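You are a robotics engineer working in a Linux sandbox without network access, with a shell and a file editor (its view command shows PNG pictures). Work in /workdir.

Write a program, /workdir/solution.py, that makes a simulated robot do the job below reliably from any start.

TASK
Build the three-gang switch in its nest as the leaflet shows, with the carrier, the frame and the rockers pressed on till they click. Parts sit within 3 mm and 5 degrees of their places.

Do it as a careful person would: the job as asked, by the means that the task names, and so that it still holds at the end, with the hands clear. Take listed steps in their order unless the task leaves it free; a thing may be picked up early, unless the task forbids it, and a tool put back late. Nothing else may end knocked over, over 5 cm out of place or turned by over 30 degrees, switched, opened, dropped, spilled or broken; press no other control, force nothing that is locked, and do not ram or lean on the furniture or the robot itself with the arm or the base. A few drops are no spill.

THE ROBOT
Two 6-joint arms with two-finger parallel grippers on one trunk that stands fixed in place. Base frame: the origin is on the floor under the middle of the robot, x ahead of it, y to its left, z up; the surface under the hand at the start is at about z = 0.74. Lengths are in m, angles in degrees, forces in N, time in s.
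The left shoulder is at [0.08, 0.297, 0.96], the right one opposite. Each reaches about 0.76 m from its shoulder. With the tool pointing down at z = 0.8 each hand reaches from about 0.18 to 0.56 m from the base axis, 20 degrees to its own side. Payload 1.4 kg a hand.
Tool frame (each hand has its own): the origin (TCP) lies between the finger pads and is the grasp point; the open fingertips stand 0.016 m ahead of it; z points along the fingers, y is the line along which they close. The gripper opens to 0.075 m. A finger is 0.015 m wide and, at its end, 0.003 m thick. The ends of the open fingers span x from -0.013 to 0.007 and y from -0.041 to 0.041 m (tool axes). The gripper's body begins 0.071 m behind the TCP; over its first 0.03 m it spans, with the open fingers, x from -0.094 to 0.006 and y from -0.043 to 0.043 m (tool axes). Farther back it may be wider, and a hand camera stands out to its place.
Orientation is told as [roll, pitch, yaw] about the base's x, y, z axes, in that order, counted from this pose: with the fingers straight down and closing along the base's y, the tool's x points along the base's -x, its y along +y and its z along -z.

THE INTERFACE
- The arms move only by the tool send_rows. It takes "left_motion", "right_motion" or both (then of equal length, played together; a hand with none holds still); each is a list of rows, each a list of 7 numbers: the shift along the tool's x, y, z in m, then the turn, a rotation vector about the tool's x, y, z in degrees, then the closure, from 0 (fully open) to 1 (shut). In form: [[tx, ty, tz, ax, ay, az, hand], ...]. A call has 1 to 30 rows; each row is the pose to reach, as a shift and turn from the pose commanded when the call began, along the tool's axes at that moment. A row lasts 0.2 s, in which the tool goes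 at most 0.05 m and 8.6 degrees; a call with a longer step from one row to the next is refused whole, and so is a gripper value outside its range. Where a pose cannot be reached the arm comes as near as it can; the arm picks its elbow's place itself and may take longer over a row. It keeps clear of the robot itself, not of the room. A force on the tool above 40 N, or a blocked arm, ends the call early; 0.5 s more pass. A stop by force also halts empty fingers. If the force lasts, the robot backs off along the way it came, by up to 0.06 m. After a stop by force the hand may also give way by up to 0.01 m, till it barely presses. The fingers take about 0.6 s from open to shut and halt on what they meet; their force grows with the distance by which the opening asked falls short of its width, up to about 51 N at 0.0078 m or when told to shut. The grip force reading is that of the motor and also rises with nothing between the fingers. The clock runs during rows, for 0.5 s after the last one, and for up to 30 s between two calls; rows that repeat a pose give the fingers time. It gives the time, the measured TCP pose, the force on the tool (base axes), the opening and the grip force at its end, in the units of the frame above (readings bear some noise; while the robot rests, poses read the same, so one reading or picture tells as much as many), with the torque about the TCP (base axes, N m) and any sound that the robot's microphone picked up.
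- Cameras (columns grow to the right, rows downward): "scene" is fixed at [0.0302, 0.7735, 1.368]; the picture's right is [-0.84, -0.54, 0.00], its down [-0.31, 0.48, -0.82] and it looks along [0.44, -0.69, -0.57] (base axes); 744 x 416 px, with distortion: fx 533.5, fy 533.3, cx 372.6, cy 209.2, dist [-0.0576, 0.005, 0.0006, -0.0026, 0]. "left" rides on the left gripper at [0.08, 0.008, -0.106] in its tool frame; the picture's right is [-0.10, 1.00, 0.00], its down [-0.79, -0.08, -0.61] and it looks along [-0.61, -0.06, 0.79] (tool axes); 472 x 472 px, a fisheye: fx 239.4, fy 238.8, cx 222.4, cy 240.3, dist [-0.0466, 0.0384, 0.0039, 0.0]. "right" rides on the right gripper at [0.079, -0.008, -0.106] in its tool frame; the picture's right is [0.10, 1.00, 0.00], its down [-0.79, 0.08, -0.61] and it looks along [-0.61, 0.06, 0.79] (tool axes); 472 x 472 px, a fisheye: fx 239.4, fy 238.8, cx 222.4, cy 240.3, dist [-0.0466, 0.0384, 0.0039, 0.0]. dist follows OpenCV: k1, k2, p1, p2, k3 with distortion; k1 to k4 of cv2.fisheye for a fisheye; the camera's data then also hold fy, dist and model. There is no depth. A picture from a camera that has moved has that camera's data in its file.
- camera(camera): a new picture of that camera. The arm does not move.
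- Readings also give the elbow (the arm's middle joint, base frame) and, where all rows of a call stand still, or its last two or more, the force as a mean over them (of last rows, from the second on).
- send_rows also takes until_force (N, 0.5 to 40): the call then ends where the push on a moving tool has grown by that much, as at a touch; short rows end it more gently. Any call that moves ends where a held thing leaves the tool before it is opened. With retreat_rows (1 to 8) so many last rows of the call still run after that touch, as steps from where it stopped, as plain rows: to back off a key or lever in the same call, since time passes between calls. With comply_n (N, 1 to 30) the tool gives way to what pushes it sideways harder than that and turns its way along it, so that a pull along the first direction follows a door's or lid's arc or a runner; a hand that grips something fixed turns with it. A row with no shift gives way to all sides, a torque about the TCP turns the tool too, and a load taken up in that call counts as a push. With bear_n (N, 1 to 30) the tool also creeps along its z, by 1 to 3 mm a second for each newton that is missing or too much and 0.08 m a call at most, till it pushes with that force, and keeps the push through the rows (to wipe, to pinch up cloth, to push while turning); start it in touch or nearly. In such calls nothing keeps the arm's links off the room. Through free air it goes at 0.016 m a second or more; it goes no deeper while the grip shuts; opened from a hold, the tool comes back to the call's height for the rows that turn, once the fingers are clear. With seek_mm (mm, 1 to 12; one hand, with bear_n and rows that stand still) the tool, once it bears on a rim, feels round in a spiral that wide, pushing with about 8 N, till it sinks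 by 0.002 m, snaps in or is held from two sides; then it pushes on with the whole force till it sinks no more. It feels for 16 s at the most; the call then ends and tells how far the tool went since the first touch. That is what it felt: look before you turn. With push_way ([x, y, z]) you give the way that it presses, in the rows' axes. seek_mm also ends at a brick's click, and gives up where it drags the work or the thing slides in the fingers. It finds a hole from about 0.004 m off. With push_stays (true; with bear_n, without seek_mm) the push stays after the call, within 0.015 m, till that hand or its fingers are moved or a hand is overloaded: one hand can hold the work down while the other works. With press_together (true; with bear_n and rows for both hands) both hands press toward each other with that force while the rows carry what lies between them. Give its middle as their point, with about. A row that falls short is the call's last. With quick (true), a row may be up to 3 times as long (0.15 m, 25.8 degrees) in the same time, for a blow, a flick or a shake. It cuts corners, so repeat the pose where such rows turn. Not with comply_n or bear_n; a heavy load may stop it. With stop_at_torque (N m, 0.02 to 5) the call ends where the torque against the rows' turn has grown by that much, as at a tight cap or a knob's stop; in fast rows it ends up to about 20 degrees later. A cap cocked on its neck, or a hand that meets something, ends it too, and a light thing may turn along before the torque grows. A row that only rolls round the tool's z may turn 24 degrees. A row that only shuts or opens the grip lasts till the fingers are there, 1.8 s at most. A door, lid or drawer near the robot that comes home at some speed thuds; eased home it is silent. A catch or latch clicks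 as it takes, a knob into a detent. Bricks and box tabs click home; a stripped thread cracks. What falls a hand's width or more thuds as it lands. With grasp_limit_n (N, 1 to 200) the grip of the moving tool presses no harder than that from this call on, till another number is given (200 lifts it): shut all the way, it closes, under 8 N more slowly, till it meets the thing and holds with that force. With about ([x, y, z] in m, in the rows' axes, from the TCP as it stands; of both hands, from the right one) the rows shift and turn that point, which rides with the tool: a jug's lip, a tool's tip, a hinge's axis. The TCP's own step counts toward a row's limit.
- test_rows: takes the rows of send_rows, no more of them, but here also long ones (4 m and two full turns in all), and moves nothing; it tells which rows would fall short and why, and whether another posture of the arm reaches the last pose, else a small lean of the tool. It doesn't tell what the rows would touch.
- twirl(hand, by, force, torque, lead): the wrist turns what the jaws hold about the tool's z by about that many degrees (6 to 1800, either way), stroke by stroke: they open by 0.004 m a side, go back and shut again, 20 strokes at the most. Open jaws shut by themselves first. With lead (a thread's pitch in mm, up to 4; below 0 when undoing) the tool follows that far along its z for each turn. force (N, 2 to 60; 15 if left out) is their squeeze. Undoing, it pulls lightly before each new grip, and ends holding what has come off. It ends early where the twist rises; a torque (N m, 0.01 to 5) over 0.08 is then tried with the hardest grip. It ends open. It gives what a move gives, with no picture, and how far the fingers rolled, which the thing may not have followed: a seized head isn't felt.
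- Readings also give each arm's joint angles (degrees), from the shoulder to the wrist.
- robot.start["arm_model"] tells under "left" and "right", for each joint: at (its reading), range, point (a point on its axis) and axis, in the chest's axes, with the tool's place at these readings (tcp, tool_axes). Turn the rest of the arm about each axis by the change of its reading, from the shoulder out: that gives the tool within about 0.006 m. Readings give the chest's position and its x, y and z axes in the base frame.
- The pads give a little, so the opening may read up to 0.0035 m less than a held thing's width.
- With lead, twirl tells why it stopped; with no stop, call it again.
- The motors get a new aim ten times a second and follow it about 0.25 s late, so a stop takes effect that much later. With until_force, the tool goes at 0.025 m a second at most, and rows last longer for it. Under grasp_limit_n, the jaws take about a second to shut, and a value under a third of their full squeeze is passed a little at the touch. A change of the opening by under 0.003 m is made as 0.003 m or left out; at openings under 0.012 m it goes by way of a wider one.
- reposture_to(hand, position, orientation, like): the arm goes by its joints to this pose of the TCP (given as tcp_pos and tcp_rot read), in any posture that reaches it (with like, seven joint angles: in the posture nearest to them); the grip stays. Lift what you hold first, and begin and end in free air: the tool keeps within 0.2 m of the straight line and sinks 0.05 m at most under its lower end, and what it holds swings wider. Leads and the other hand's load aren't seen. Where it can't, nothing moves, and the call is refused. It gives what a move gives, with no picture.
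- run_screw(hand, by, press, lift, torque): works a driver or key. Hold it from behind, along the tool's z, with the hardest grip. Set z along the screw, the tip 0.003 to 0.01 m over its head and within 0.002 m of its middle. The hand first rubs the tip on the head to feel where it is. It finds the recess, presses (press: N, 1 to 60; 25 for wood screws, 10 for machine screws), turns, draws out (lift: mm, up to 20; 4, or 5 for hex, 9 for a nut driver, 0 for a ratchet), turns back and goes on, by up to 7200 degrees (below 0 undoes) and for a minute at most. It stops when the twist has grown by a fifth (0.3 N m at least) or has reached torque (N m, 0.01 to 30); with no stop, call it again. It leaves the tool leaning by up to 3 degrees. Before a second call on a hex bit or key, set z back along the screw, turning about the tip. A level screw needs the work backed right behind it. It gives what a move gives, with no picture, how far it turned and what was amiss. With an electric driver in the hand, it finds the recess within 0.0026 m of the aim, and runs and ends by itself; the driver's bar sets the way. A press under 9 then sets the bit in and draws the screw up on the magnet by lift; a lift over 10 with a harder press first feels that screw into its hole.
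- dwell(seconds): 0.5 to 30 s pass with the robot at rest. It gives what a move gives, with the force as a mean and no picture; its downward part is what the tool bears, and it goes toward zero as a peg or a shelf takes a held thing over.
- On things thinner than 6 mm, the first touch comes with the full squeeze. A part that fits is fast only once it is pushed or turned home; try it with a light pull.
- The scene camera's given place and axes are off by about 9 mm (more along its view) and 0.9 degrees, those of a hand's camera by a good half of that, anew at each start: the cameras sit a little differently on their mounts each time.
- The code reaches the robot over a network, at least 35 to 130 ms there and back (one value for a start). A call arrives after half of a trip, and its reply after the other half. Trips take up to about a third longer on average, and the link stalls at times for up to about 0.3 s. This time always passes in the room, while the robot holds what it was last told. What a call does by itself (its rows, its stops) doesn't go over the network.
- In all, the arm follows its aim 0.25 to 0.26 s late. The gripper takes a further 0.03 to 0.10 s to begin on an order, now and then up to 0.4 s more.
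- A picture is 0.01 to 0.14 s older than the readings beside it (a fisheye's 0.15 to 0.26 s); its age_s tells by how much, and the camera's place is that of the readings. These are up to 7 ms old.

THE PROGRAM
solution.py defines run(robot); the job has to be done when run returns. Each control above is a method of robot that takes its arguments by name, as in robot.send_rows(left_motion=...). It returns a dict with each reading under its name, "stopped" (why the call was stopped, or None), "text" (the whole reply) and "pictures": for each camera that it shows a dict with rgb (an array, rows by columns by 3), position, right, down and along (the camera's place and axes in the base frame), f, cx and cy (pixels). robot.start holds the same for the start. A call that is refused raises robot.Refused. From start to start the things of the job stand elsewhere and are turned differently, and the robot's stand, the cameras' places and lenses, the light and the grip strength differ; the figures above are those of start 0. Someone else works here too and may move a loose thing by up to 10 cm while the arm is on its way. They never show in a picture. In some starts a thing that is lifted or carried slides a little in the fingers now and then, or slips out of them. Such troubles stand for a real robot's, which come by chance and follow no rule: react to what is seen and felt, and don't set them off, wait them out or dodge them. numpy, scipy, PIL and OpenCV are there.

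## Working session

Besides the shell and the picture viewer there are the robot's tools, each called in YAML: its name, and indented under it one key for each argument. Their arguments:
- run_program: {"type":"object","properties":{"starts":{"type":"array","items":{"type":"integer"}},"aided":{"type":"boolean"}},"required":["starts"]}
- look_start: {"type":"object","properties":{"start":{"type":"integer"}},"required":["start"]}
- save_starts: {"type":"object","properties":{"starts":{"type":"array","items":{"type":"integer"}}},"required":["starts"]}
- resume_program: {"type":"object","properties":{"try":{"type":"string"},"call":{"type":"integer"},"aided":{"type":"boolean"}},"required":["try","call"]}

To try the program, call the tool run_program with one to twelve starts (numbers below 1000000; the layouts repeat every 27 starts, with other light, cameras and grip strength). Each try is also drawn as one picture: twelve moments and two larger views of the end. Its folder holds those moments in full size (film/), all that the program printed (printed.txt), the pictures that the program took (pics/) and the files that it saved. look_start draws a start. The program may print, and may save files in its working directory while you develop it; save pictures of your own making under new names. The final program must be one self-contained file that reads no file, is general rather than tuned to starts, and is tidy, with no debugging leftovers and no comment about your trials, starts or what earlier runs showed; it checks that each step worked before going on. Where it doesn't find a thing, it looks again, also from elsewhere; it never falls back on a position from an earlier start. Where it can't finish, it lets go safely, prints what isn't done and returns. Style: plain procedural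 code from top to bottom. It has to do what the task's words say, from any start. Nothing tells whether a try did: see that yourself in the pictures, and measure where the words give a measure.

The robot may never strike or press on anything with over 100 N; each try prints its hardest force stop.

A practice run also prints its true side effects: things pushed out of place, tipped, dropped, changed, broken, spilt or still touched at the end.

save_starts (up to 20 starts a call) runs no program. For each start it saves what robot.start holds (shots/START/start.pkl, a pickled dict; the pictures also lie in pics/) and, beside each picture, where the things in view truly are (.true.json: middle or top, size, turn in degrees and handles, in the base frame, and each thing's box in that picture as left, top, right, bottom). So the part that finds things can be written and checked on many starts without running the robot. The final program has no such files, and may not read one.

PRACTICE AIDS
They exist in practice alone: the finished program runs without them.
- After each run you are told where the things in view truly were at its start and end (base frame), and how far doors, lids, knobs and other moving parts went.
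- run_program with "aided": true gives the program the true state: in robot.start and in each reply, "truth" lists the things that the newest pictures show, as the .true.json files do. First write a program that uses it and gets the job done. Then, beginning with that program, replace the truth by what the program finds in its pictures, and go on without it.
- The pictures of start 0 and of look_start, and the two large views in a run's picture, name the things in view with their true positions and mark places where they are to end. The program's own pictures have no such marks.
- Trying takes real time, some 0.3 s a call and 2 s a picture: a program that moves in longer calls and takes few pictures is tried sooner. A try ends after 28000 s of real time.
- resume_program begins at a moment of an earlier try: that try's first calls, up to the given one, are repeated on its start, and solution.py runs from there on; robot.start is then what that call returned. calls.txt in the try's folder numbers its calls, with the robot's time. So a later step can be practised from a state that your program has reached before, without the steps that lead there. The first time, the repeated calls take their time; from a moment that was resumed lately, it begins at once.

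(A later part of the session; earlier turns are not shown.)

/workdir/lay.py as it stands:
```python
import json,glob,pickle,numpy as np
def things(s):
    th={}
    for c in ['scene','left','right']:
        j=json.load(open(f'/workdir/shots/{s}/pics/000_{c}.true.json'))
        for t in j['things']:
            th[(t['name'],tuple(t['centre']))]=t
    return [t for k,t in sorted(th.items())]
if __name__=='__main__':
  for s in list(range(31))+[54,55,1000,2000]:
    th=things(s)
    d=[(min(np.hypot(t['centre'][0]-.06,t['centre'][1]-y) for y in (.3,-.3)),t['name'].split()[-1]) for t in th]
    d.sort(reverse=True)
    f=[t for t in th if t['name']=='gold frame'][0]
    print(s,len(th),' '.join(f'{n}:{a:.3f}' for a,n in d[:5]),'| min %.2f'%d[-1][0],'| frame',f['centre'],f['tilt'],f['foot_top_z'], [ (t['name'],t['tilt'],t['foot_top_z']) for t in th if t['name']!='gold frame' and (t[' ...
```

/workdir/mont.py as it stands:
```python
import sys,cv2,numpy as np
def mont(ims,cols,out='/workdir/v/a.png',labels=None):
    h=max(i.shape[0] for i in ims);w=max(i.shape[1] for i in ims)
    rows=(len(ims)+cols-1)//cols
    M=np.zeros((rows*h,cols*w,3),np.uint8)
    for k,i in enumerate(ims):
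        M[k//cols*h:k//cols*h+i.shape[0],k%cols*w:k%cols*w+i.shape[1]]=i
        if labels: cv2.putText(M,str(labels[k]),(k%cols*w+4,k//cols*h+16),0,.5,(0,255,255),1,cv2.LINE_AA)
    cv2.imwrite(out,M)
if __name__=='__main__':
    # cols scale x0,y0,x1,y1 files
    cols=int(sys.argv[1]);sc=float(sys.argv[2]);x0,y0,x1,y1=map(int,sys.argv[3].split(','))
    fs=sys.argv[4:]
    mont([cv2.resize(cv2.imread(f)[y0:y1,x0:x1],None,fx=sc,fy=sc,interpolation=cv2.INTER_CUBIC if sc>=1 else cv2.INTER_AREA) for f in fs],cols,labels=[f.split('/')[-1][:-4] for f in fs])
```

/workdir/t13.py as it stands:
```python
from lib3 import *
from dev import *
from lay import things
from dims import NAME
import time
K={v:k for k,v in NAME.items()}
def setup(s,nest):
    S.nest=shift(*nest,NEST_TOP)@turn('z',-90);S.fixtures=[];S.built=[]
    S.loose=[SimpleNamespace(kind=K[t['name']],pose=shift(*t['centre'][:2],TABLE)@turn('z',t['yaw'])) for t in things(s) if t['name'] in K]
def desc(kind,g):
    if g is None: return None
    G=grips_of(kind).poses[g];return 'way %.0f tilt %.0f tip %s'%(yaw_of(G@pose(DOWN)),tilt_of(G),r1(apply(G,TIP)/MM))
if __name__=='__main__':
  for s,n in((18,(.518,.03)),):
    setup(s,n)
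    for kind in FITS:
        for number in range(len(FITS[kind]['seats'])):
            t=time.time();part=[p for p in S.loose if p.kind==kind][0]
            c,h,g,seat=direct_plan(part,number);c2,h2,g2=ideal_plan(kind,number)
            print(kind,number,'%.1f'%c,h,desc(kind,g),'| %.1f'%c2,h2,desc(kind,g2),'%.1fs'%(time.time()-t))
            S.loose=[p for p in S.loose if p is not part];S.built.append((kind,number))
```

```bash
cd /workdir; cat lib2.py
```

```text
from lib1 import *
from scipy.spatial import ConvexHull

# ---------------------------------------------------------------- the parts
# Each in its own frame: the origin under its middle, the axes as the nest's when it is built in.


def ring(low, high, length, depth, inner_length, inner_depth):
    return ([(0, s * (depth + inner_depth) / 4, low, high, length, (depth - inner_depth) / 2) for s in (-1, 1)]
            + [(s * (length + inner_length) / 4, 0, low, high, (length - inner_length) / 2, inner_depth) for s in (-1, 1)])


GANGS = (-PITCH, 0, PITCH)
MODELS = {
    "bar": solid([([(x, 0, 1.6, 18, 12, 9) for x in GANGS] + [(0, 0, 1.6, 17.3, 60, 2.1)], 0.2)],
                 [edge for x in GANGS for edge in circle(x, 0, 18.1, 3.1)]),
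    "contact": solid([([(0, 0, 2, 3.3, 12, 20.6)] + [(s * 5.25, 0, 3.3, 18, 1.5, 13) for s in (-1, 1)], 0)],
                     [edge for s in (-1, 1) for edge in circle(0, s * 8, 3.4, 1.95)], 1),
    "terminal": solid([([(0, 0, 1.5, 18, 14, 10)], 0.4)], circle(0, 0, 18.1, 3.2), 1),
    "lamp": solid([([(0, 0, 0, 12.5, 8, 14)], 0.3), ([(0, 0, 12.5, 17.8, 7.1, 12.8)], 1.6)], (), 1),
    "carrier": solid([(ring(13, 18, 109, 57, 80.5, 16.5) + [(s * 15, 0, 13, 18, 9.5, 16.5) for s in (-1, 1)]
                       + ring(0, 13, 109, 57, 104.6, 52.6), 0.5)], (), 2),
    "toggle": solid([([(0, 0, 17.4, 26, 24, 20)], 1.1), ([(0, 0, 12, 17.4, 19, 15)], 0.3), ([(0, 0, 0, 12, 4, 4)], 1.1)]),
    "frame": solid([(ring(4, 9, 118, 72, 91.5, 46), 1.2), (ring(0, 4, 113, 61, 109.5, 57.5), 0)], (), 2),
    "rocker": solid([([(0, 0, 7, 12, 29.4, 44)], 1.2),
                     ([(0, s * 21, 0.2, 7, 29, 2) for s in (-1, 1)] + ring(0, 7, 28, 25, 24.4, 20.4), 0)],
                    rectangle(0, 0, 12.1, 12, 2.5), 1.5),
}
# Colours as stretches in (redness, blueness, lightness).
BRASS = [((0.06, -0.3, 0.5), (0.13, -0.65, 0.3)), ((0.13, -0.65, 0.3), (0.08, -1.35, -0.3)), ((0.05, -0.5, -0.2), (0, -1.1, -0.8))]
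COLOURS = {
    "bar": BRASS, "terminal": BRASS,
    "contact": [((0.25, -0.2, 0.4), (0.55, -0.45, 0)), ((0.55, -0.45, 0), (1.0, -0.8, -1.1)), ((0.3, -0.3, -0.2), (0.42, -0.55, -0.9))],
    "lamp": [((0.4, -0.7, 0.4), (0.58, -1.4, -0.1)), ((0.4, -0.85, -0.4), (0.6, -1.6, -0.6))],
    "carrier": [((0, -0.13, 1), (0, -0.16, 0.1))],
    "toggle": [((-0.04, 0.02, -0.15), (-0.04, 0.02, -1.4))],
    "frame": [((0.11, -0.42, 0.7), (0.13, -0.6, -0.1))],
    "rocker": [((-0.03, 0, 1.1), (-0.04, 0, 0.3))],
}


def corners(boxes):
    return np.stack([np.stack([boxes[:, a, 0], boxes[:, b, 1], boxes[:, c, 2]], -1)
                     for a, b, c in itertools.product((0, 1), repeat=3)], 1)


def size_of(kind):
    return MODELS[kind].boxes.max((0, 1)) * [2, 2, 1]


def middle_of(kind):
    return size_of(kind) * [0, 0, 0.5]


def likeness(kind, rgb):
    """How well each colour suits the part."""
    colours, best = np.stack(chroma(rgb), -1) / np.float32([0.08, 0.1, 0.3]), np.inf
    for a, b in np.float32(COLOURS[kind]) / np.float32([0.08, 0.1, 0.3]):
        share = np.clip((colours - a) @ (b - a) / ((b - a) @ (b - a)), 0, 1)
        best = np.minimum(best, ((colours - a - share[..., None] * (b - a)) ** 2).sum(-1))
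    return 1 / (1 + (best / 2.2) ** 2)


def not_mat(rgb):
    red, _, light = chroma(rgb)
    return 1 / (1 + np.exp(np.clip((0.15 * np.clip(light, -0.35, 0.5) - 0.2 - red) / 0.02, -20, 20)))


def covered_in(pic):
    if "covered" not in pic:
        pic["covered"] = hand_mask(pic)
    return pic["covered"]


def on_level(pic, pixels, level):
    way, eye = rays(pic, np.asarray(pixels, float)) @ pic["pose"][:3, :3].T, pic["pose"][:3, 3]
    return eye + way * ((level - eye[2]) / np.minimum(way[..., 2], -0.02))[..., None]


def patch_around(pic, at, half, count):
    """An undistorted cut-out that looks straight at a point, and its camera's pose."""
    eye = pic["pose"][:3, 3]
    z = (at - eye) / norm(at - eye)
    x = np.cross(pic["pose"][:3, 1], z)
    view = pose(np.column_stack([x / norm(x), np.cross(z, x) / norm(x), z]), eye)
    focal = count / 2 / half * norm(at - eye)
    u, v = np.meshgrid(*[(np.arange(count) - (count - 1) / 2) / focal] * 2)
    pixels = project(pic, apply(inv(pic["pose"]) @ view, np.dstack([u, v, np.ones_like(u)])))
    rgb = cv2.remap(balanced(pic), pixels.astype(np.float32), None, cv2.INTER_LINEAR)
    return SimpleNamespace(view=view, focal=focal, count=count, rgb=rgb,
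                           valid=in_view(pic, pixels) & ~lookup(covered_in(pic), pixels))


def shadow(patch, T, boxes):
    """The pixels of the cut-out that the boxes at the pose T cover."""
    points = apply(inv(patch.view) @ T, corners(boxes))
    pixels = points[..., :2] / np.maximum(points[..., 2:], 0.01) * patch.focal + (patch.count - 1) / 2
    mask = np.zeros((patch.count * 2,) * 2, np.uint8)
    for box in pixels:
        cv2.fillConvexPoly(mask, cv2.convexHull(np.rint(box * 16 + 4).astype(np.int32)), 255, cv2.LINE_8, 3)
    return cv2.resize(mask, None, fx=0.5, fy=0.5, interpolation=cv2.INTER_AREA).astype(np.float32) / 255


def overlaps(patch, kind, T, slide):
    """How well the part's shape covers its colour, for each shift by up to slide pixels."""
    if not hasattr(patch, "maps"):
        thing = not_mat(patch.rgb) * patch.valid
        own = thing * likeness(kind, patch.rgb)
        patch.maps = [np.float32(m) for m in (0.6 * own + 0.4 * thing - (patch.valid - thing) + 0.6 * ~patch.valid, own)]
    inner = slice(slide, patch.count - slide)
    shape = shadow(patch, T, MODELS[kind].boxes)[inner, inner]
    rim = cv2.dilate(shape, np.ones((9, 9))) - shape
    return (cv2.matchTemplate(patch.maps[0], shape, cv2.TM_CCORR)
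            - cv2.matchTemplate(patch.maps[1], rim, cv2.TM_CCORR)) / (shape.sum() + 1)


def shape_guesses(pic, kind, at, rests=(np.eye(4),), off=0.008):
    """Poses near the point at which the part's shape fits the picture, the best first."""
    radius, found = norm(size_of(kind)) / 2, []
    patch = patch_around(pic, at, 1.15 * radius + off, 96)
    slide = int(48 * off / (1.15 * radius + off))
    for number, rest in enumerate(rests):
        middle = apply(rest, middle_of(kind))
        centre = on_level(pic, project(pic, apply(inv(pic["pose"]), at)), TABLE + middle[2])
        for yaw in np.arange(0, 360 if number else 180, 6 if radius > 0.03 else 12):
            T = shift(*centre) @ turn("z", yaw) @ shift(*-middle) @ rest
            scores = overlaps(patch, kind, T, slide)
            v, u = np.unravel_index(scores.argmax(), scores.shape)
            way = patch.view[:3, :3] @ [u - slide, v - slide, patch.focal]
            moved = patch.view[:3, 3] + way * (centre[2] - patch.view[2, 3]) / min(way[2], -1e-3)
            found.append((float(scores.max()), number, shift(*moved - centre) @ T))
    return sorted(found, key=lambda guess: -guess[0])


def fit_part(pics, kind, T, spread=(0.3, 0.3, 6, 4, 4, 0.3), reaches=(3, 2.5, 2, 1.5, 1, 1)):
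    """Fit a part that lies on the table; spread counts about and along the room's axes."""
    level = shift(*T[:3, 3])
    return fit_edges([(pic, pic["pose"], MODELS[kind], covered_in(pic)) for pic in pics], level, spread, reaches, inv(level) @ T)


def locate(pic, kind, at, rests=(np.eye(4),), off=0.008):
    """The part's pose near a point, and how well shape and edges fit."""
    best, tried = (0, 0, None), []
    for score, number, T in shape_guesses(pic, kind, at, rests, off):
        if len(tried) == 4 or (tried and score < tried[0][0] - 0.15):
            break
        if any(n == number and min(angle(T, U), angle(T @ turn("z", 180), U)) < 20 for _, n, U in tried):
            continue
        tried.append((score, number, T))
        T, edges = fit_part([pic], kind, T)
        patch = patch_around(pic, apply(T, middle_of(kind)), 0.575 * norm(size_of(kind)) + off, 96)
        best = max(best, (float(overlaps(patch, kind, T, 0)[0, 0]), edges, T), key=lambda found: found[0] + found[1])
    return best
```

```bash
cd /workdir; cat lib3.py
```

```text
from lib2 import *

# ---------------------------------------------------------------- where the parts go
# seats: in the nest's frame. depth: how far a part sinks once it meets its rim. lead: the outline that meets
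# the rim, and its height on the part. cap: it goes over its seat, not into it. All in mm.

FITS = {
    "bar": dict(seats=[(0, 17.95, -10)], depth=9.5, lead=(72, 9, 0.5), cap=False),
    "contact": dict(seats=[(x, 0.4, -10) for x in GANGS], depth=9.5, lead=(12, 20.4, 0.5), cap=False),
    "terminal": dict(seats=[(x, -17.35, -10) for x in GANGS], depth=9.5, lead=(14, 10, 0.5), cap=False),
    "lamp": dict(seats=[(44.45, 0.25, -10)], depth=9.5, lead=(8, 14, 0.5), cap=False),
    "carrier": dict(seats=[(0, 0, -5)], depth=5, lead=(104.6, 52.6, 0), cap=True),
    "toggle": dict(seats=[(x, 0, -4.4) for x in GANGS], depth=5.4, lead=(19, 15, 12), cap=False),
    "frame": dict(seats=[(0, 0, 9)], depth=4, lead=(109.5, 57.5, 0), cap=True),
    "rocker": dict(seats=[(x, 0, 14.6) for x in GANGS], depth=7, lead=(24.4, 20.4, 0), cap=True),
}
# Where a part may be gripped: a box of it, and the axes along which the fingers may close on that.
HOLDS = {
    "bar": [((0, 0, 1.6, 18, 12, 9), "yz"), ((0, 0, 1.6, 18, 72, 9), "x")] + [((x, 0, 1.6, 18, 12, 9), "y") for x in (-30, 30)],
    "contact": [((0, 0, 2, 18, 12, 13), "xy")],
    "terminal": [((0, 0, 1.5, 18, 14, 10), "xy")],
    "lamp": [((0, 0, 0.5, 16.5, 8, 14), "xy")],
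    "carrier": [((0, 0, 0, 18, 109, 57), "y")],
    "toggle": [((0, 0, 17.4, 26, 24, 20), "xy")],
    "frame": [((0, 0, 4, 9, 118, 72), "y")] + [((0, y, 4, 9, 91, 13), "y") for y in (-29.5, 29.5)]
    + [((x, 0, 4, 9, 13.25, 46), "x") for x in (-52.4, 52.4)],
    "rocker": [((0, 0, 7, 12, 29.4, 44), "x"), ((0, 0, 0, 12, 29, 44), "y")],
}
HULLS = {kind: spans([(0, 0, 0, *size_of(kind)[[2, 0, 1]] / MM)]) for kind in MODELS}
HULLS.update(contact=spans([(0, 0, 0, 3.3, 12, 20.6), (0, 0, 0, 18, 12, 13)]),
             toggle=MODELS["toggle"].boxes, frame=MODELS["frame"].boxes)
NEST_BOXES = spans([HOUSING_BOX, (0, 0, -24, -13, 150, 92), (0, 0, -14, -6.6, 125, 30), (0, 0, -14, -6.6, 90, 73)])
TIP = np.array([0, 0, 0.016])
FLIPS = (np.eye(4), turn("z", 180))


def seat_of(kind, number):
    return shift(*np.array(FITS[kind]["seats"][number]) * MM)


# ---------------------------------------------------------------- room for the hand

@functools.cache
def hand_points():
    """Points all over the shut hand, how they move as it opens, and the room that each should keep."""
    z, share, outside, side = np.meshgrid(np.r_[16:-4:-2.5, -4:-63:-6], np.linspace(0, 1, 5), (0, 1), (-1, 1))
    back, thick = np.interp(-z, [-16, 6, 51], [-8, -26, -97]), np.interp(-z, [-16, 6, 45], [3, 6.5, 22])
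    fingers = np.stack([7 + share * (back - 7), side * outside * (thick + share * (3 - thick)), z], -1).reshape(-1, 3)
    body = list(itertools.product((-97, -45, 7), (-43, 0, 43), (-60, -100)))
    points = np.vstack([fingers * MM, np.array(body) * MM, CAMERA_BOX])
    ways = np.zeros_like(points)
    ways[:side.size, 1] = side.ravel() / 2
    return points, ways, np.clip(0.06 * (TIP[2] - points[:, 2]) - 0.5 * MM, 0, 2.5 * MM)


def clearance(poses, gaps, things):
    """For each tool pose, the least distance of the hand from the things, each a pose and its boxes."""
    points, ways, keep = hand_points()
    points = (points + ways * np.reshape(gaps, (-1, 1, 1))) @ poses[:, :3, :3].swapaxes(1, 2) + poses[:, None, :3, 3]
    distance = np.full(points.shape[:2], 0.02)
    low = np.nonzero(points[..., 2] < TABLE + 0.07)
    for T, boxes in things:
        local = apply(inv(T), points[low])
        near = ((local > boxes.min((0, 1)) - 0.01) & (local < boxes.max((0, 1)) + 0.01)).all(1)
        at, local = (low[0][near], low[1][near]), local[near, None]
        distance[at] = np.minimum(distance[at], np.maximum(boxes[:, 0] - local, local - boxes[:, 1]).max(2).min(1))
    return (distance - keep).min(1)


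def headroom(poses, gaps):
    """For each tool pose, the height of the hand's lowest point above the table."""
    points = np.vstack([np.array([(7, 3, 16), (-8, 3, 16), (-99, 24, -49)]) * MM, CAMERA_BOX])
    points[:, 1] = np.abs(points[:, 1])
    up = poses[..., 2, :3] * [1, 0, 1] - np.abs(poses[..., 2, :3]) * [0, 1, 0]
    return (up @ points.T).min(-1) + up[..., 1] * gaps / 2 + poses[..., 2, 3] - TABLE


def assembly(nest):
    return [(nest, NEST_BOXES)] + [(nest @ seat_of(kind, number), HULLS[kind]) for kind, number in S.built]


def obstacles(part=None):
    return assembly(S.nest) + S.fixtures + [(other.pose, HULLS[other.kind]) for other in S.loose if other is not part]


def strain(hand, poses):
    """How awkward the tool poses are for the arm; endless where it does not reach."""
    q, spare = inverse(hand, poses)
    margin = np.degrees(np.minimum(q - JOINT_LOW, JOINT_HIGH - q)).min(-1)
    return np.where((spare > 2 * MM) & (margin > 0), 4 * MM / np.maximum(spare, MM) + 3 / (np.abs(margin) + 2), np.inf)


def tilt_of(poses):
    return np.degrees(np.arctan2(-poses[..., 2, 0], -poses[..., 2, 2]))


# ---------------------------------------------------------------- grips

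@functools.cache
def grips_of(kind):
    """Tool poses in the part's frame, the widths that they grip, and how poor a hold each gives."""
    tools = np.array([aimed((0, 0, 0), 0, pitch) @ shift(*-TIP) for pitch in range(-177, 180, 3)])
    found = []
    for box, axes in HOLDS[kind]:
        low, high = spans([box])[0]
        for axis, flip in itertools.product(axes, FLIPS):
            face = shift(*(low + high) / 2) @ {"x": turn("z", 90), "y": np.eye(4), "z": turn("x", 90)}[axis] @ flip
            long, wide, tall = np.abs(face[:3, :3].T @ (high - low))
            spots = np.mgrid[(MM - long) / 2:long / 2:MM, 0:1, (MM - tall) / 2:tall / 2:MM].reshape(3, -1).T
            along = np.linspace(-1, 1, 7 + 2 * int(long / 0.025)) * (long / 2 + 2 * MM)
            for u, v in itertools.product(along, np.arange(tall / 2 - 1.5 * MM, -tall / 2 - 4 * MM, -1.5 * MM)):
                x, _, behind = np.moveaxis((spots - (u, 0, v)) @ tools[:, :3, :3] * [1, 1, -1], -1, 0)
                touched = (behind > 0) & (behind < 0.025) & (x < 7 * MM) & (x > -7 * MM - 0.8 * behind)
                area = touched.sum(1) + 1e-9
                deep, middle = (touched * behind).sum(1) / area, apply(face, touched @ spots / area[:, None])
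                cost = (45 / np.minimum(area, 110) + 2.5 * MM / np.clip(deep, MM, 4 * MM) + deep / 0.02
                        + norm(middle[:, :2], axis=1) / 0.03)
                good = (area > 22) & (deep > 1.5 * MM)
                found.append((face @ shift(u, 0, v) @ tools[good], np.full(good.sum(), wide), cost[good]))
    poses, widths, costs = (np.concatenate(column) for column in zip(*found))
    return SimpleNamespace(poses=poses, widths=widths, costs=costs)


def tightness(room):
    return np.where(room > 0.5 * MM, (1.5 * MM / np.maximum(room, 0.5 * MM)) ** 2, np.inf)


def cheapest(costs, extra):
    """The least cost, with what extra adds to it for some indices, and its index."""
    order, best = np.argsort(costs), (np.inf, None)
    for first in range(0, min(np.isfinite(costs).sum(), 6000), 150):
        batch = order[first:first + 150]
        if costs[batch[0]] + 0.1 > best[0]:
            break
        totals = costs[batch] + extra(batch)
        best = min(best, (totals.min(), batch[totals.argmin()]), key=lambda found: found[0])
    return best


def opening(widths, skew=0):
    return np.minimum(widths + 0.011 + 0.03 * abs(np.sin(np.radians(skew))), OPEN)


def lying_costs(kind, T):
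    """For each grip, how near the hand comes to the table with the part at T."""
    grips = grips_of(kind)
    return tightness(headroom(T @ grips.poses, opening(grips.widths)))


def skewed(T, skew):
    return shift(*T[:3, 3]) @ turn("z", skew) @ pose(T[:3, :3])


def taking(hand, part, skew=0):
    """The costs of all grips on a loose part: those quickly known, and a function for the rest."""
    grips, T = grips_of(part.kind), skewed(part.pose, skew)
    tools, itself = T @ grips.poses, [(part.pose, HULLS[part.kind])]
    things = obstacles(part) + itself

    def extra(some):
        shut = clearance(tools[some], grips.widths[some] + 0.004, [(T, HULLS[part.kind])])
        return tightness(clearance(tools[some], opening(grips.widths[some], skew), things)) + np.where(shut > 0, 0, np.inf)

    steep = np.maximum(0, np.abs(tilt_of(tools) - 10) - 25) / 40
    return grips.costs + lying_costs(part.kind, T) + strain(hand, tools) + steep + abs(skew) / 15, extra


def seating(hand, kind, seat):
    """The same for putting the part on its seat."""
    grips = grips_of(kind)
    tools = seat @ shift(z=0.35 * FITS[kind]["depth"] * MM) @ grips.poses
    things = obstacles()
    return (2 * strain(hand, tools) + ((tilt_of(tools) - 12) / 17) ** 2 + tightness(headroom(tools, grips.widths)),
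            lambda some: tightness(clearance(tools[some], grips.widths[some] + 0.003, things)))


def direct_plan(part, number):
    """The best way to take the part and put it on its seat with one grip: cost, hand, grip and seat."""
    best = (np.inf, None, None, None)
    for hand in HANDS:
        first, first_extra = taking(hand, part)
        for flip in FLIPS:
            seat = S.nest @ seat_of(part.kind, number) @ flip
            then, then_extra = seating(hand, part.kind, seat)
            cost, grip = cheapest(np.where(first + then < best[0], first + then, np.inf),
                                  lambda some: first_extra(some) + then_extra(some))
            best = min(best, (cost, hand, grip, seat), key=lambda found: found[0])
    return best


def ideal_plan(kind, number):
    """The best grip for the seat, wherever the part comes from: cost, hand and grip."""
    found = []
    for hand in HANDS:
        costs, extra = seating(hand, kind, S.nest @ seat_of(kind, number))
        cost, grip = cheapest(costs + grips_of(kind).costs + lying_costs(kind, shift(z=TABLE)), extra)
        found.append((cost, hand, grip))
    return min(found, key=lambda plan: plan[0])
```

```bash
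cd /workdir; cat lib4.py; cat ex3.py; cat dv.py; cat sh.py
```

```text
from lib3 import *

# ---------------------------------------------------------------- pushing with soft joints

STIFFNESS = np.array([80, 80, 80, 10, 10, 10.0])


def pushing(hand, T, force=(0, 0, 0), at=None, shake=0.0):
    """The motor pose with which the tool, truly at T, presses with this force at that point."""
    q = inverse(hand, motor_pose(hand, T))[0]
    start = forward(hand, q)
    point = T[:3, 3] if at is None else at
    torques = [(apply(forward(hand, q + step) @ inv(start), point) - point) @ force / 1e-5 for step in np.eye(6) * 1e-5]
    return forward(hand, q + torques / STIFFNESS + STICKING * shake)


def stroke(hand, stages, shake=0.6):
    """Rows through stages, each the rows that it takes, a tool pose, a force and the point where that acts."""
    rows = []
    for (_, A, force_a, at_a), (count, B, force_b, at_b) in zip(stages, stages[1:]):
        for share in np.arange(1, count + 1) / count:
            rows.append(pushing(hand, blend(A, B, share), force_a + share * (force_b - force_a), at_a + share * (at_b - at_a),
                                shake * (-1) ** len(rows)))
    return rows


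def rise(hand, height, gap=None):
    """Straight up from where the tool is."""
    T = where(hand)
    return play(hand, [motor_pose(hand, drawn_in(hand, shift(z=z) @ T)) for z in height * np.array([0, 0.1, 0.25, 0.45, 0.7, 1])], gap)


def use(hand):
    """Get the other arm out of the way."""
    if S.working not in (hand, None):
        park(S.working, OPEN)
    S.working = hand


# ---------------------------------------------------------------- taking and laying down

def look_at(hand, at, distance, aside=0):
    """A picture of a place from nearby."""
    use(hand)
    out = at - arm_base(hand)
    for tilt in range(0, 60, 4):
        T = lifted(viewpoint(hand, at, np.degrees(np.arctan2(out[1], out[0])) + aside, tilt, distance, 12), SAFE - 0.012)
        if reachable(hand, T):
            break
    travel(hand, drawn_in(hand, T), OPEN)
    return look(hand)


def grip_frame(T):
    """A level frame at the fingertips, its y along the way they close."""
    return shift(*apply(T, TIP)) @ turn("z", np.degrees(np.arctan2(-T[0, 1], T[1, 1])))


def take(hand, part, grip, skew=0):
    """Grip a loose part and lift it. Returns whether it is in the hand."""
    use(hand)
    kind, G, wide = part.kind, grips_of(part.kind).poses[grip], grips_of(part.kind).widths[grip]
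    if not travel(hand, shift(z=0.022) @ skewed(part.pose, skew) @ G, opening(wide, skew), ease=True):
        return False
    T, score = fit_part([look(hand)], kind, part.pose, reaches=(6, 5, 4, 3, 2, 1.5, 1, 1))
    note("pre %.2f" % score, tw(inv(part.pose) @ T), part=(kind, T))
    if score < 0.45:
        return False
    part.pose, goal = T, skewed(T, skew) @ G
    if not (settle(hand, shift(z=0.016) @ goal, MM, 2) and settle(hand, goal, 0.8 * MM, 4)):
        rise(hand, 0.04)
        return False
    note("off", tw(inv(goal) @ where(hand)))
    play(hand, [S.command[hand]] * 3, 0)
    if not -4 * MM < width(hand) - wide < (2 * MM if skew == 0 else 0.03):
        note("width", width(hand))
        play(hand, [S.command[hand]], opening(wide, skew))
        rise(hand, 0.04)
        return False
    pic, frame = look(hand), grip_frame(where(hand))
    guess = where(hand) @ inv(G) if skew == 0 else T
    guess = shift(*frame[:3, :3] @ (frame[:3, :3].T @ (T - guess)[:3, 3] * [1, 0, 1])) @ guess
    T, score = fit_edges([(pic, pic["pose"], MODELS[kind], covered_in(pic))], frame,
                         (0.25, 0.3, 0.25 + abs(skew), 2, 0.5, 0.5), seat=inv(frame) @ guess)
    S.held = SimpleNamespace(kind=kind, pose=inv(where(hand)) @ T, width=width(hand),
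                             corners=corners(HULLS[kind]).reshape(-1, 3))
    note("shut %.2f w %.1f" % (score, width(hand) / MM), tw(G @ S.held.pose), part=(kind, T))
    S.loose.remove(part)
    rise(hand, 0.035)
    return True


def still_held(hand, pic):
    """Whether the part is still in the fingers; follows it if it has slid."""
    if width(hand) < S.held.width - 3 * MM:
        return False
    sight = TIP - S.mount[hand][:3, 3]
    frame = shift(*TIP) @ turn("y", np.degrees(np.arctan2(sight[0], sight[2])))
    T, score = fit_edges([(pic, S.mount[hand], MODELS[S.held.kind], covered_in(pic))], frame,
                         (0.2, 0.4, 0.2, 1.5, 0.4, 0.2), seat=inv(frame) @ S.held.pose)
    note("held %.2f" % score, tw(inv(S.held.pose) @ T), part=(S.held.kind, where(hand) @ T))
    S.held.pose = T
    return True


def let_go(hand, wider=0.008):
    """Open the fingers without any push left on the part, and rise."""
    play(hand, [reading(hand)] * 2)
    play(hand, [S.command[hand]] * 3, min(S.held.width + 1.5 * MM + wider, OPEN))
    S.held = None
    rise(hand, 0.035)


def lay_down(hand, T):
    """Put the held part on the table at T."""
    kind = S.held.kind
    travel(hand, shift(z=0.012) @ T @ inv(S.held.pose), ease=True)
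    if not still_held(hand, look(hand)):
        S.held = None
        return None
    tool, none = T @ inv(S.held.pose), np.zeros(3)
    play(hand, stroke(hand, [(0, shift(z=0.012) @ tool, none, T[:3, 3]), (8, tool, none, T[:3, 3]),
                             (6, shift(z=-2 * MM) @ tool, np.array([0, 0, -0.7]), T[:3, 3])]))
    part = SimpleNamespace(kind=kind, pose=shift(z=T[2, 3] - (where(hand) @ S.held.pose)[2, 3]) @ where(hand) @ S.held.pose)
    note("laid", tw(inv(T) @ where(hand) @ S.held.pose))
    let_go(hand, 0.012)
    S.loose.append(part)
    return part


# ---------------------------------------------------------------- putting parts on their seats

def placed(model, T):
    return SimpleNamespace(**dict(vars(model), points=model.points + T[:3, 3], boxes=model.boxes + T[:3, 3]))


def nest_model():
    return joined([EMPTY_NEST] + [placed(MODELS[kind], seat_of(kind, number)) for kind, number in S.built])


def nest_seen(pic, nest, hiding=None):
    """The nest's pose as this picture shows it, and the share of its edges found."""
    covered = covered_in(pic).astype(np.uint8)
    if hiding is not None:
        for box in corners(HULLS[hiding[0]] + [[-1.5 * MM], [1.5 * MM]]):
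            fill(covered, pic, inv(pic["pose"]) @ hiding[1], box)
    T, score = fit_nest(pic, inv(pic["pose"]) @ nest, nest_model(), 8, covered > 0)
    return pic["pose"] @ T, score


def miss_of(hand, nest, seat):
    """How far the held part is from its seat in a new picture, and the nest's pose in that; None if it is lost."""
    pic = look(hand)
    if not still_held(hand, pic):
        return None, nest
    nest, score = nest_seen(pic, nest, (S.held.kind, where(hand) @ S.held.pose))
    miss = inv(nest @ seat) @ where(hand) @ S.held.pose
    note("nest %.2f" % score, "miss", tw(miss), nest=nest)
    return miss, nest


def feel_in(hand, seat, landed):
    """Bear on the rim with the held part, circle and rock it till its chamfers take it in, and sink it."""
    fit, grip = FITS[S.held.kind], inv(S.held.pose)
    length, depth, height = np.array(fit["lead"]) * MM
    rim = seat @ shift(z=(fit["depth"] - 1) * MM + height)
    rock_x, rock_y = np.minimum(np.degrees(0.8 * MM / np.array([depth, length])), 3)

    def stage(rows, z, down, x=0.0, y=0.0):
        T = rim @ turn("y", rock_y * x) @ turn("x", -rock_x * y) @ shift(z=z * MM - height)
        return rows, T @ grip, seat[:3, :3] @ [2.2 * x, 2.2 * y, -down], rim[:3, 3]

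    stages = [stage(0, 0, 4)] if landed else [stage(0, 5, 0), stage(4, 0, 0), stage(3, 0, 4)]
    if not landed:
        move(hand, stages[0][1], step=0.01)
    for k in range(18):
        share = min(1, (k + 1) / 4, (18 - k) / 8)
        stages.append(stage(1, 0, 4, share * np.cos(k * np.pi / 3), share * np.sin(k * np.pi / 3)))
    return play(hand, stroke(hand, stages + [stage(4, 1 - fit["depth"], 4)]))


def put_on(hand, seat):
    """Work the held part onto its seat, which is given in the nest's frame. Returns whether it is on."""
    fit, nest = FITS[S.held.kind], S.nest
    above = shift(z=(fit["depth"] + 13) * MM) @ seat
    for attempt in range(3):
        travel(hand, nest @ above @ inv(S.held.pose), ease=True)
        miss, nest = miss_of(hand, nest, seat)
        aim = nest @ seat
        for landed in (False, True, True):
            if miss is None:
                return False
            feel_in(hand, aim, landed)
            miss, nest = miss_of(hand, nest, seat)
            if miss is not None and miss[2, 3] < (fit["depth"] - 2.5) * MM:
                return True
            aim = aim @ shift(*-miss[:2, 3])
        rise(hand, 0.015)
    return False


def press(hand, T, force):
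    """Press straight down with the shut fingertips, whose pose at the touch is T."""
    none, at = np.zeros(3), apply(T, TIP)
    down = np.array([0, 0, -1.0])
    travel(hand, shift(z=0.008) @ T, 0, ease=True)
    stages = [(0, shift(z=0.008) @ T, none, at), (4, T, none, at), (3, T, 2 * down, at)]
    for push in range(6, force + 1, 4):
        stages.append((3, T, push * down, at))
        clicks = S.clicks
        done = play(hand, stroke(hand, stages, 0.4))
        stages = stages[-1:]
        note("press", push, force_of(hand), tw(inv(T) @ where(hand)), sound())
        if S.clicks > clicks or not done:
            break
    play(hand, stroke(hand, stages + [(6, T, none, at), (3, shift(z=0.02) @ T, none, at)], 0))
from dv import *
from lib4 import *
import t13
def one(kind,number,which=0):
    part=[p for p in S.loose if p.kind==kind][which]
    h=direct_plan(part,number)[1] or 'left'
    pic=look_at(h,apply(part.pose,middle_of(kind)),.17 if size_of(kind)[0]<.05 else .21)
    a,b,part.pose=locate(pic,kind,apply(part.pose,middle_of(kind)),off=.02);note('close %.2f %.2f'%(a,b),part=(kind,part.pose))
    c,h,g,seat=direct_plan(part,number);print(kind,number,h,'%.1f'%c,t13.desc(kind,g))
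    assert take(h,part,g)
    S.seat=inv(S.nest)@seat
    checkpoint(f'held {kind}{number}')
    finish(kind,number)
def finish(kind,number):
    h=S.working
    assert put_on(h,S.seat)
    let_go(h);pic=look(h);N,s=nest_seen(pic,S.nest,(kind,S.nest@S.seat))
    P=N@S.seat;m=MODELS[kind];m=SimpleNamespace(**dict(vars(m),boxes=np.vstack([m.boxes]+[b+(inv(N@seat_of(kind,number))@T)[:3,3] for T,b in assembly(N)])))
    r=max((fit_edges([(pic,pic['pose'],m,covered_in(pic))],N@seat_of(kind,number)@shift(z=z*MM),(1,1,1,.3,.3,2))[::-1] for z in(-2,0,2,4,6)),key=lambda r:r[0])
    note('after %.2f %.2f'%(s,r[0]),tw(inv(N@seat_of(kind,number))@r[1]),nest=N,part=(kind,r[1]))
    S.built.append((kind,number))
    checkpoint(f'done {kind}{number}')
"""development harness: call counting, picture log, notes, checkpoints"""
import builtins,pickle,sys,copy,numpy as np
import lib0
from lib0 import S,untwist
LOG=[];CHECK={};N=[0];QUIET=[False];NOTES=[]
def r1(v,k=1): return np.round(np.asarray(v,float),k).tolist()
def tw(T):
    v=untwist(T);return '[%.1f %.1f %.1f|%.1f %.1f %.1f]'%(*(v[3:]*1000),*np.degrees(v[:3]))
def note(*a,**k):
    s=' '.join(str(x) for x in a)
    if LOG: LOG[-1].update(k);LOG[-1].setdefault('notes',[]).append(s)
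    if s:
        NOTES.append('%d/%d %s'%(N[0],len(LOG)-1,s))
        if not QUIET[0]: print(' ',len(LOG)-1,s)
def sound(): return ' '.join(l for l in S.reply['text'].split('\n') if 'sound' in l.lower() or 'hear' in l.lower() or 'click' in l.lower())+(' STOP '+str(S.reply['stopped']) if S.reply['stopped'] else '')
def force_of(h): return r1(S.reply[h+'_ft_force'],0)
for f in(note,tw,r1,sound,force_of): setattr(builtins,f.__name__,f)
class Counted:
    def __init__(s,robot): s.r=robot;s.start=robot.start;s.Refused=robot.Refused
    def __getattr__(s,name):
        def call(**k):
            out=getattr(s.r,name)(**k);N[0]+=1
            if name=='send_rows':
                x=[l for l in out['text'].split('\n') if any(w in l.lower() for w in('sound','hear','click','short','reach','stopped','left the','slip'))]
                if x: note('REPLY',' '.join(x)[:260])
            return out
        return call
_prepare=lib0.prepare
def logged(pic,hand,gap):
    p=_prepare(pic,hand,gap);f=sys._getframe(2)
    LOG.append(dict({a:b for a,b in p.items() if a not in('dx','dy')},tag=f.f_code.co_name,built=list(S.built),call=N[0]));return p
def state():
    d={k:v for k,v in vars(S).items() if k not in('robot','survey')}
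    d['reply']={k:v for k,v in S.reply.items() if k!='pictures'};return copy.deepcopy(d)
def checkpoint(name):
    CHECK[name]=(N[0],state());NOTES.append('== %s call %d t %.0f'%(name,N[0],S.reply['time_s']))
    if not QUIET[0]: print(NOTES[-1])
builtins.checkpoint=checkpoint
def begin(robot):
    lib0.prepare=logged;return Counted(robot)
def resume(robot,d,name=None):
    D=pickle.load(open(f'/workdir/runs/{d}/log.pkl','rb'));S.robot=begin(robot)
    if name is None:
        vars(S).update(dict(loose=[],built=[],fixtures=[],held=None,working=None,clicks=0),**D['state']);S.reply=D.get('reply') or D['start'];N[0]=70
    else: N[0],st=D['check'][name];vars(S).update(st)
def dump():
    pickle.dump(dict(log=LOG,state=state(),check=CHECK),open('log.pkl','wb'));open('notes.txt','w').write('\n'.join(NOTES)+'\n')
def load(d):
    import glob
    D=pickle.load(open(glob.glob(f'/workdir/runs/{d}*/log.pkl')[0],'rb'));vars(S).update(dict(loose=[],built=[],fixtures=[],held=None,working=None,clicks=0),**D['state']);load.D=D;return D['log']
def prep(l): return dict(_prepare(l,l['hand'],l['gap']))
def bgr(p): return np.ascontiguousarray(p['rgb'][...,::-1])
from dv import *
from lib4 import *
from mont import mont
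def draw(im,l,m,T,box,sc,col):
    T=inv(l['pose'])@T;eye=inv(T)[:3,3]
    pts=outline(m,eye)[0][~hidden(m.points,eye,m.boxes)]
    for u,v in project(l,apply(T,pts)): cv2.circle(im,(int(((u-box[0]+.5)*sc-.5)*8),int(((v-box[2]+.5)*sc-.5)*8)),5,col,-1,cv2.LINE_AA,3)
def zoom(l,box,sc,over=True):
    x0,x1,y0,y1=box
    im=cv2.resize(bgr(l)[y0:y1,x0:x1],None,fx=sc,fy=sc,interpolation=cv2.INTER_CUBIC if sc>1 else cv2.INTER_AREA);im=(255*(im/255.)**.75).astype(np.uint8)
    if over and 'nest' in l: S.built=l['built'];draw(im,l,nest_model(),l['nest'],box,sc,(255,255,0))
    if over and 'part' in l: draw(im,l,MODELS[l['part'][0]],l['part'][1],box,sc,(255,0,255))
    return im
if __name__=='__main__':
    # run idx [box] [cols] [overlay] [width]
    a=sys.argv[1:]+[None]*4;L=load(a[0]);idx=eval(a[1]);box=eval(a[2]) if a[2] and a[2]!='-' else (120,330,120,320);cols=int(a[3] or 4)
    mont([zoom(L[k],box,int(a[5] or 1600)/cols/(box[1]-box[0]),a[4]!='0') for k in idx],cols,labels=[f"{k} {L[k]['tag']}" for k in idx])
```

```bash
cd /workdir; cat solution.py; cat t13.py; cat runs/022_start18/notes.txt | tail -50
```

```text
import sys;sys.path.insert(0,'/workdir')
from ex3 import *
def run(robot):
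  try:
    resume(robot,'019_start18','held contact0');S.seat=seat_of('contact',0)
    finish('contact',0)
    for k in (1,2): one('contact',k)
    for k in range(3): one('terminal',k)
    one('lamp',0)
  finally: dump()
from lib3 import *
from dev import *
from lay import things
from dims import NAME
import time
K={v:k for k,v in NAME.items()}
def setup(s,nest):
    S.nest=shift(*nest,NEST_TOP)@turn('z',-90);S.fixtures=[];S.built=[]
    S.loose=[SimpleNamespace(kind=K[t['name']],pose=shift(*t['centre'][:2],TABLE)@turn('z',t['yaw'])) for t in things(s) if t['name'] in K]
def desc(kind,g):
    if g is None: return None
    G=grips_of(kind).poses[g];return 'way %.0f tilt %.0f tip %s'%(yaw_of(G@pose(DOWN)),tilt_of(G),r1(apply(G,TIP)/MM))
if __name__=='__main__':
  for s,n in((18,(.518,.03)),):
    setup(s,n)
    for kind in FITS:
        for number in range(len(FITS[kind]['seats'])):
            t=time.time();part=[p for p in S.loose if p.kind==kind][0]
            c,h,g,seat=direct_plan(part,number);c2,h2,g2=ideal_plan(kind,number)
            print(kind,number,'%.1f'%c,h,desc(kind,g),'| %.1f'%c2,h2,desc(kind,g2),'%.1fs'%(time.time()-t))
            S.loose=[p for p in S.loose if p is not part];S.built.append((kind,number))
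178/21 shut 0.78 w 12.6 [0.3 1.5 -1.5|-0.0 -0.0 -0.0]
== held terminal0 call 179 t 417
182/22 held 0.78 [0.1 0.4 -0.3|0.1 -0.0 -0.0]
182/22 nest 0.67 miss [-0.5 1.0 22.4|0.1 -0.2 0.0]
185/23 held 0.74 [0.0 -0.1 0.1|-0.0 -0.0 -0.0]
185/23 nest 0.66 miss [-1.1 -5.1 11.1|-1.1 1.1 -0.2]
187/24 held 0.31 [-0.1 0.3 -0.3|0.0 0.0 -0.0]
187/24 nest 0.68 miss [0.9 3.0 1.9|-0.2 0.4 -0.1]
191/25 after 0.67 0.86 [-0.1 -0.0 0.0|0.2 -0.5 -0.3]
== done terminal0 call 191 t 446
193/26 close 0.80 0.78
195/27 pre 0.85 [-0.3 0.7 0.0|0.0 -0.1 -5.2]
198/27 off [0.2 -0.7 0.8|-0.0 0.0 0.1]
200/28 shut 0.72 w 12.9 [0.2 1.1 0.8|-0.0 -0.0 -0.0]
== held terminal1 call 201 t 472
203/29 held 0.72 [0.0 -0.0 0.1|0.1 0.0 0.0]
203/29 nest 0.67 miss [0.8 2.0 16.8|0.6 -0.6 0.3]
206/30 held 0.45 [0.2 -0.2 0.2|-0.0 -0.0 -0.0]
206/30 nest 0.65 miss [0.7 1.6 5.0|0.1 0.1 -0.0]
210/31 after 0.66 0.87 [0.1 0.0 0.9|0.0 0.1 -0.5]
== done terminal1 call 210 t 493
213/32 close 0.62 0.81
215/33 pre 0.81 [-1.8 -2.5 0.3|0.1 -0.0 -0.7]
221/33 off [-3.2 -1.6 -3.0|0.5 -0.5 -0.2]
223/34 shut 0.64 w 12.9 [-0.2 4.7 -4.1|0.0 -0.0 0.0]
== held terminal2 call 224 t 538
227/35 held 0.62 [0.0 0.2 -0.3|0.1 -0.0 0.0]
227/35 nest 0.66 miss [-1.7 3.3 17.5|0.9 0.3 0.2]
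230/36 held 0.66 [0.0 0.0 -0.0|0.1 -0.0 0.0]
230/36 nest 0.63 miss [-0.6 -1.4 11.5|-0.3 0.4 -0.5]
232/37 held 0.65 [0.1 -0.0 0.0|0.1 -0.0 0.0]
232/37 nest 0.65 miss [0.8 -2.3 12.3|-0.3 0.1 0.0]
234/38 held 0.70 [-0.1 0.0 0.0|0.1 -0.0 0.0]
234/38 nest 0.64 miss [0.1 2.6 11.9|0.1 0.1 0.2]
237/39 held 0.63 [0.1 0.1 -0.1|0.1 -0.0 0.0]
237/39 nest 0.67 miss [-0.6 3.3 17.1|1.0 0.4 0.1]
240/40 held 0.69 [0.0 0.0 -0.0|0.1 -0.0 0.0]
240/40 nest 0.65 miss [-1.6 -1.7 11.8|-0.3 0.4 -0.6]
242/41 held 0.65 [0.1 -0.0 0.1|0.0 -0.0 0.0]
242/41 nest 0.64 miss [0.7 -2.2 11.9|-0.5 0.2 -0.4]
244/42 held 0.65 [0.0 0.0 -0.0|0.0 -0.0 0.0]
244/42 nest 0.64 miss [0.6 -1.9 11.5|-0.7 -0.2 -0.6]
247/43 held 0.72 [-0.1 -0.1 0.1|0.0 -0.0 0.0]
247/43 nest 0.64 miss [-0.1 4.8 13.2|1.1 0.5 0.1]
250/44 held 0.67 [0.1 0.1 -0.1|0.0 -0.0 0.0]
250/44 nest 0.65 miss [0.4 -2.3 11.9|-0.3 0.3 -0.5]
252/45 held 0.66 [0.0 -0.0 -0.0|0.0 -0.0 0.0]
252/45 nest 0.67 miss [0.4 -2.7 11.3|-1.0 -0.5 -0.2]
254/46 held 0.71 [-0.1 0.0 -0.1|0.1 0.0 0.0]
254/46 nest 0.64 miss [-0.4 0.3 11.5|-0.7 -0.4 -0.2]
```

```bash
cd /workdir; python sh.py 022 "[32,33,34,35,36,37,38,39]" "(100,350,100,350)" 4 1 1600; ls v
```

```text
a.png
all.png
leaf.png
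```

View /workdir/v/a.png

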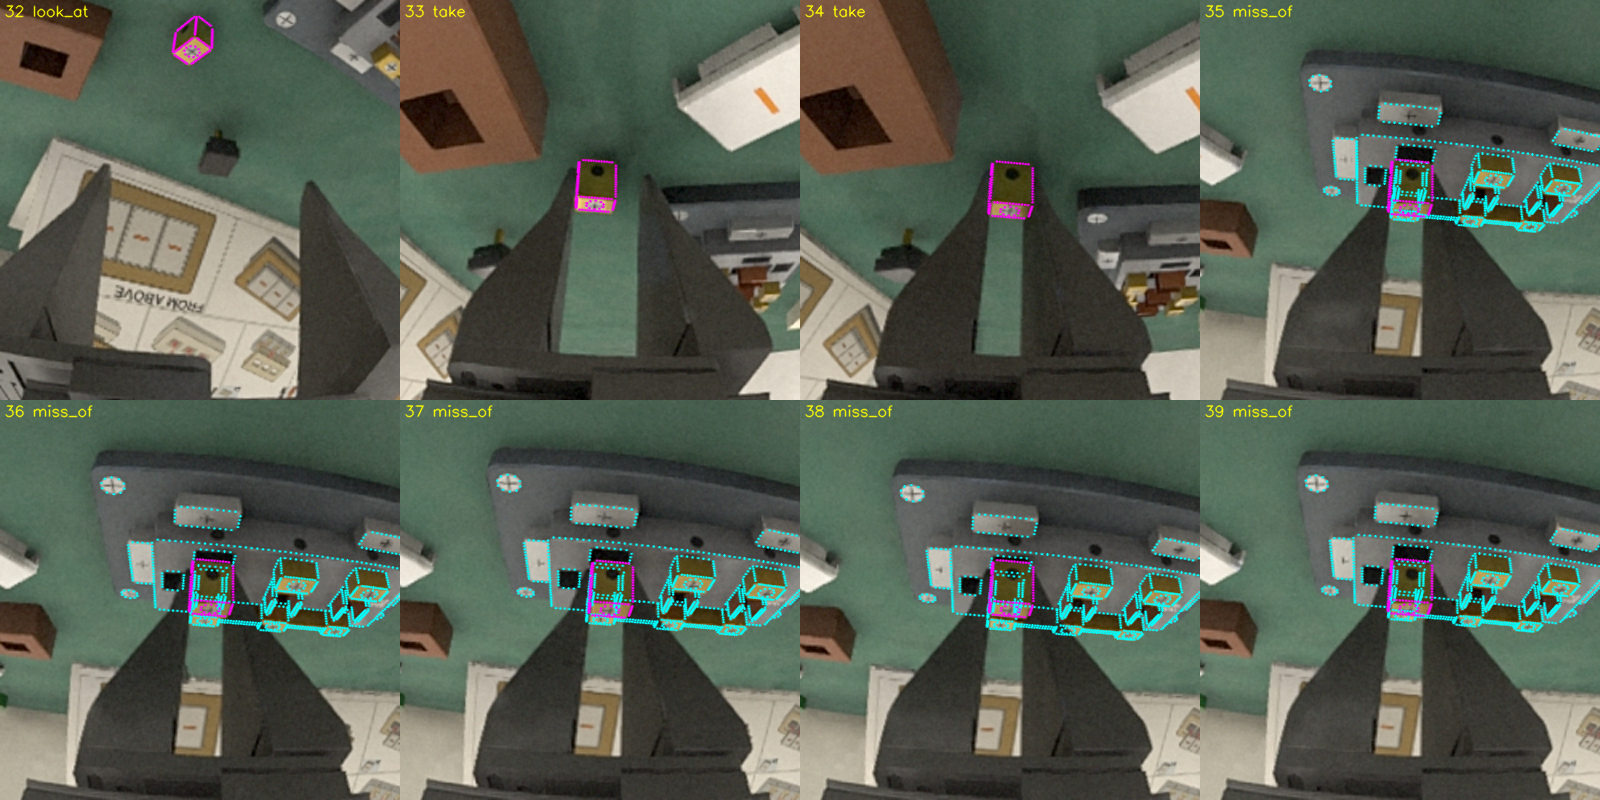

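```bash
cd /workdir; python sh.py 022 "[34,36,37,38,29,30]" "(180,280,160,270)" 3 0 1500
```

```text
(no output)
```

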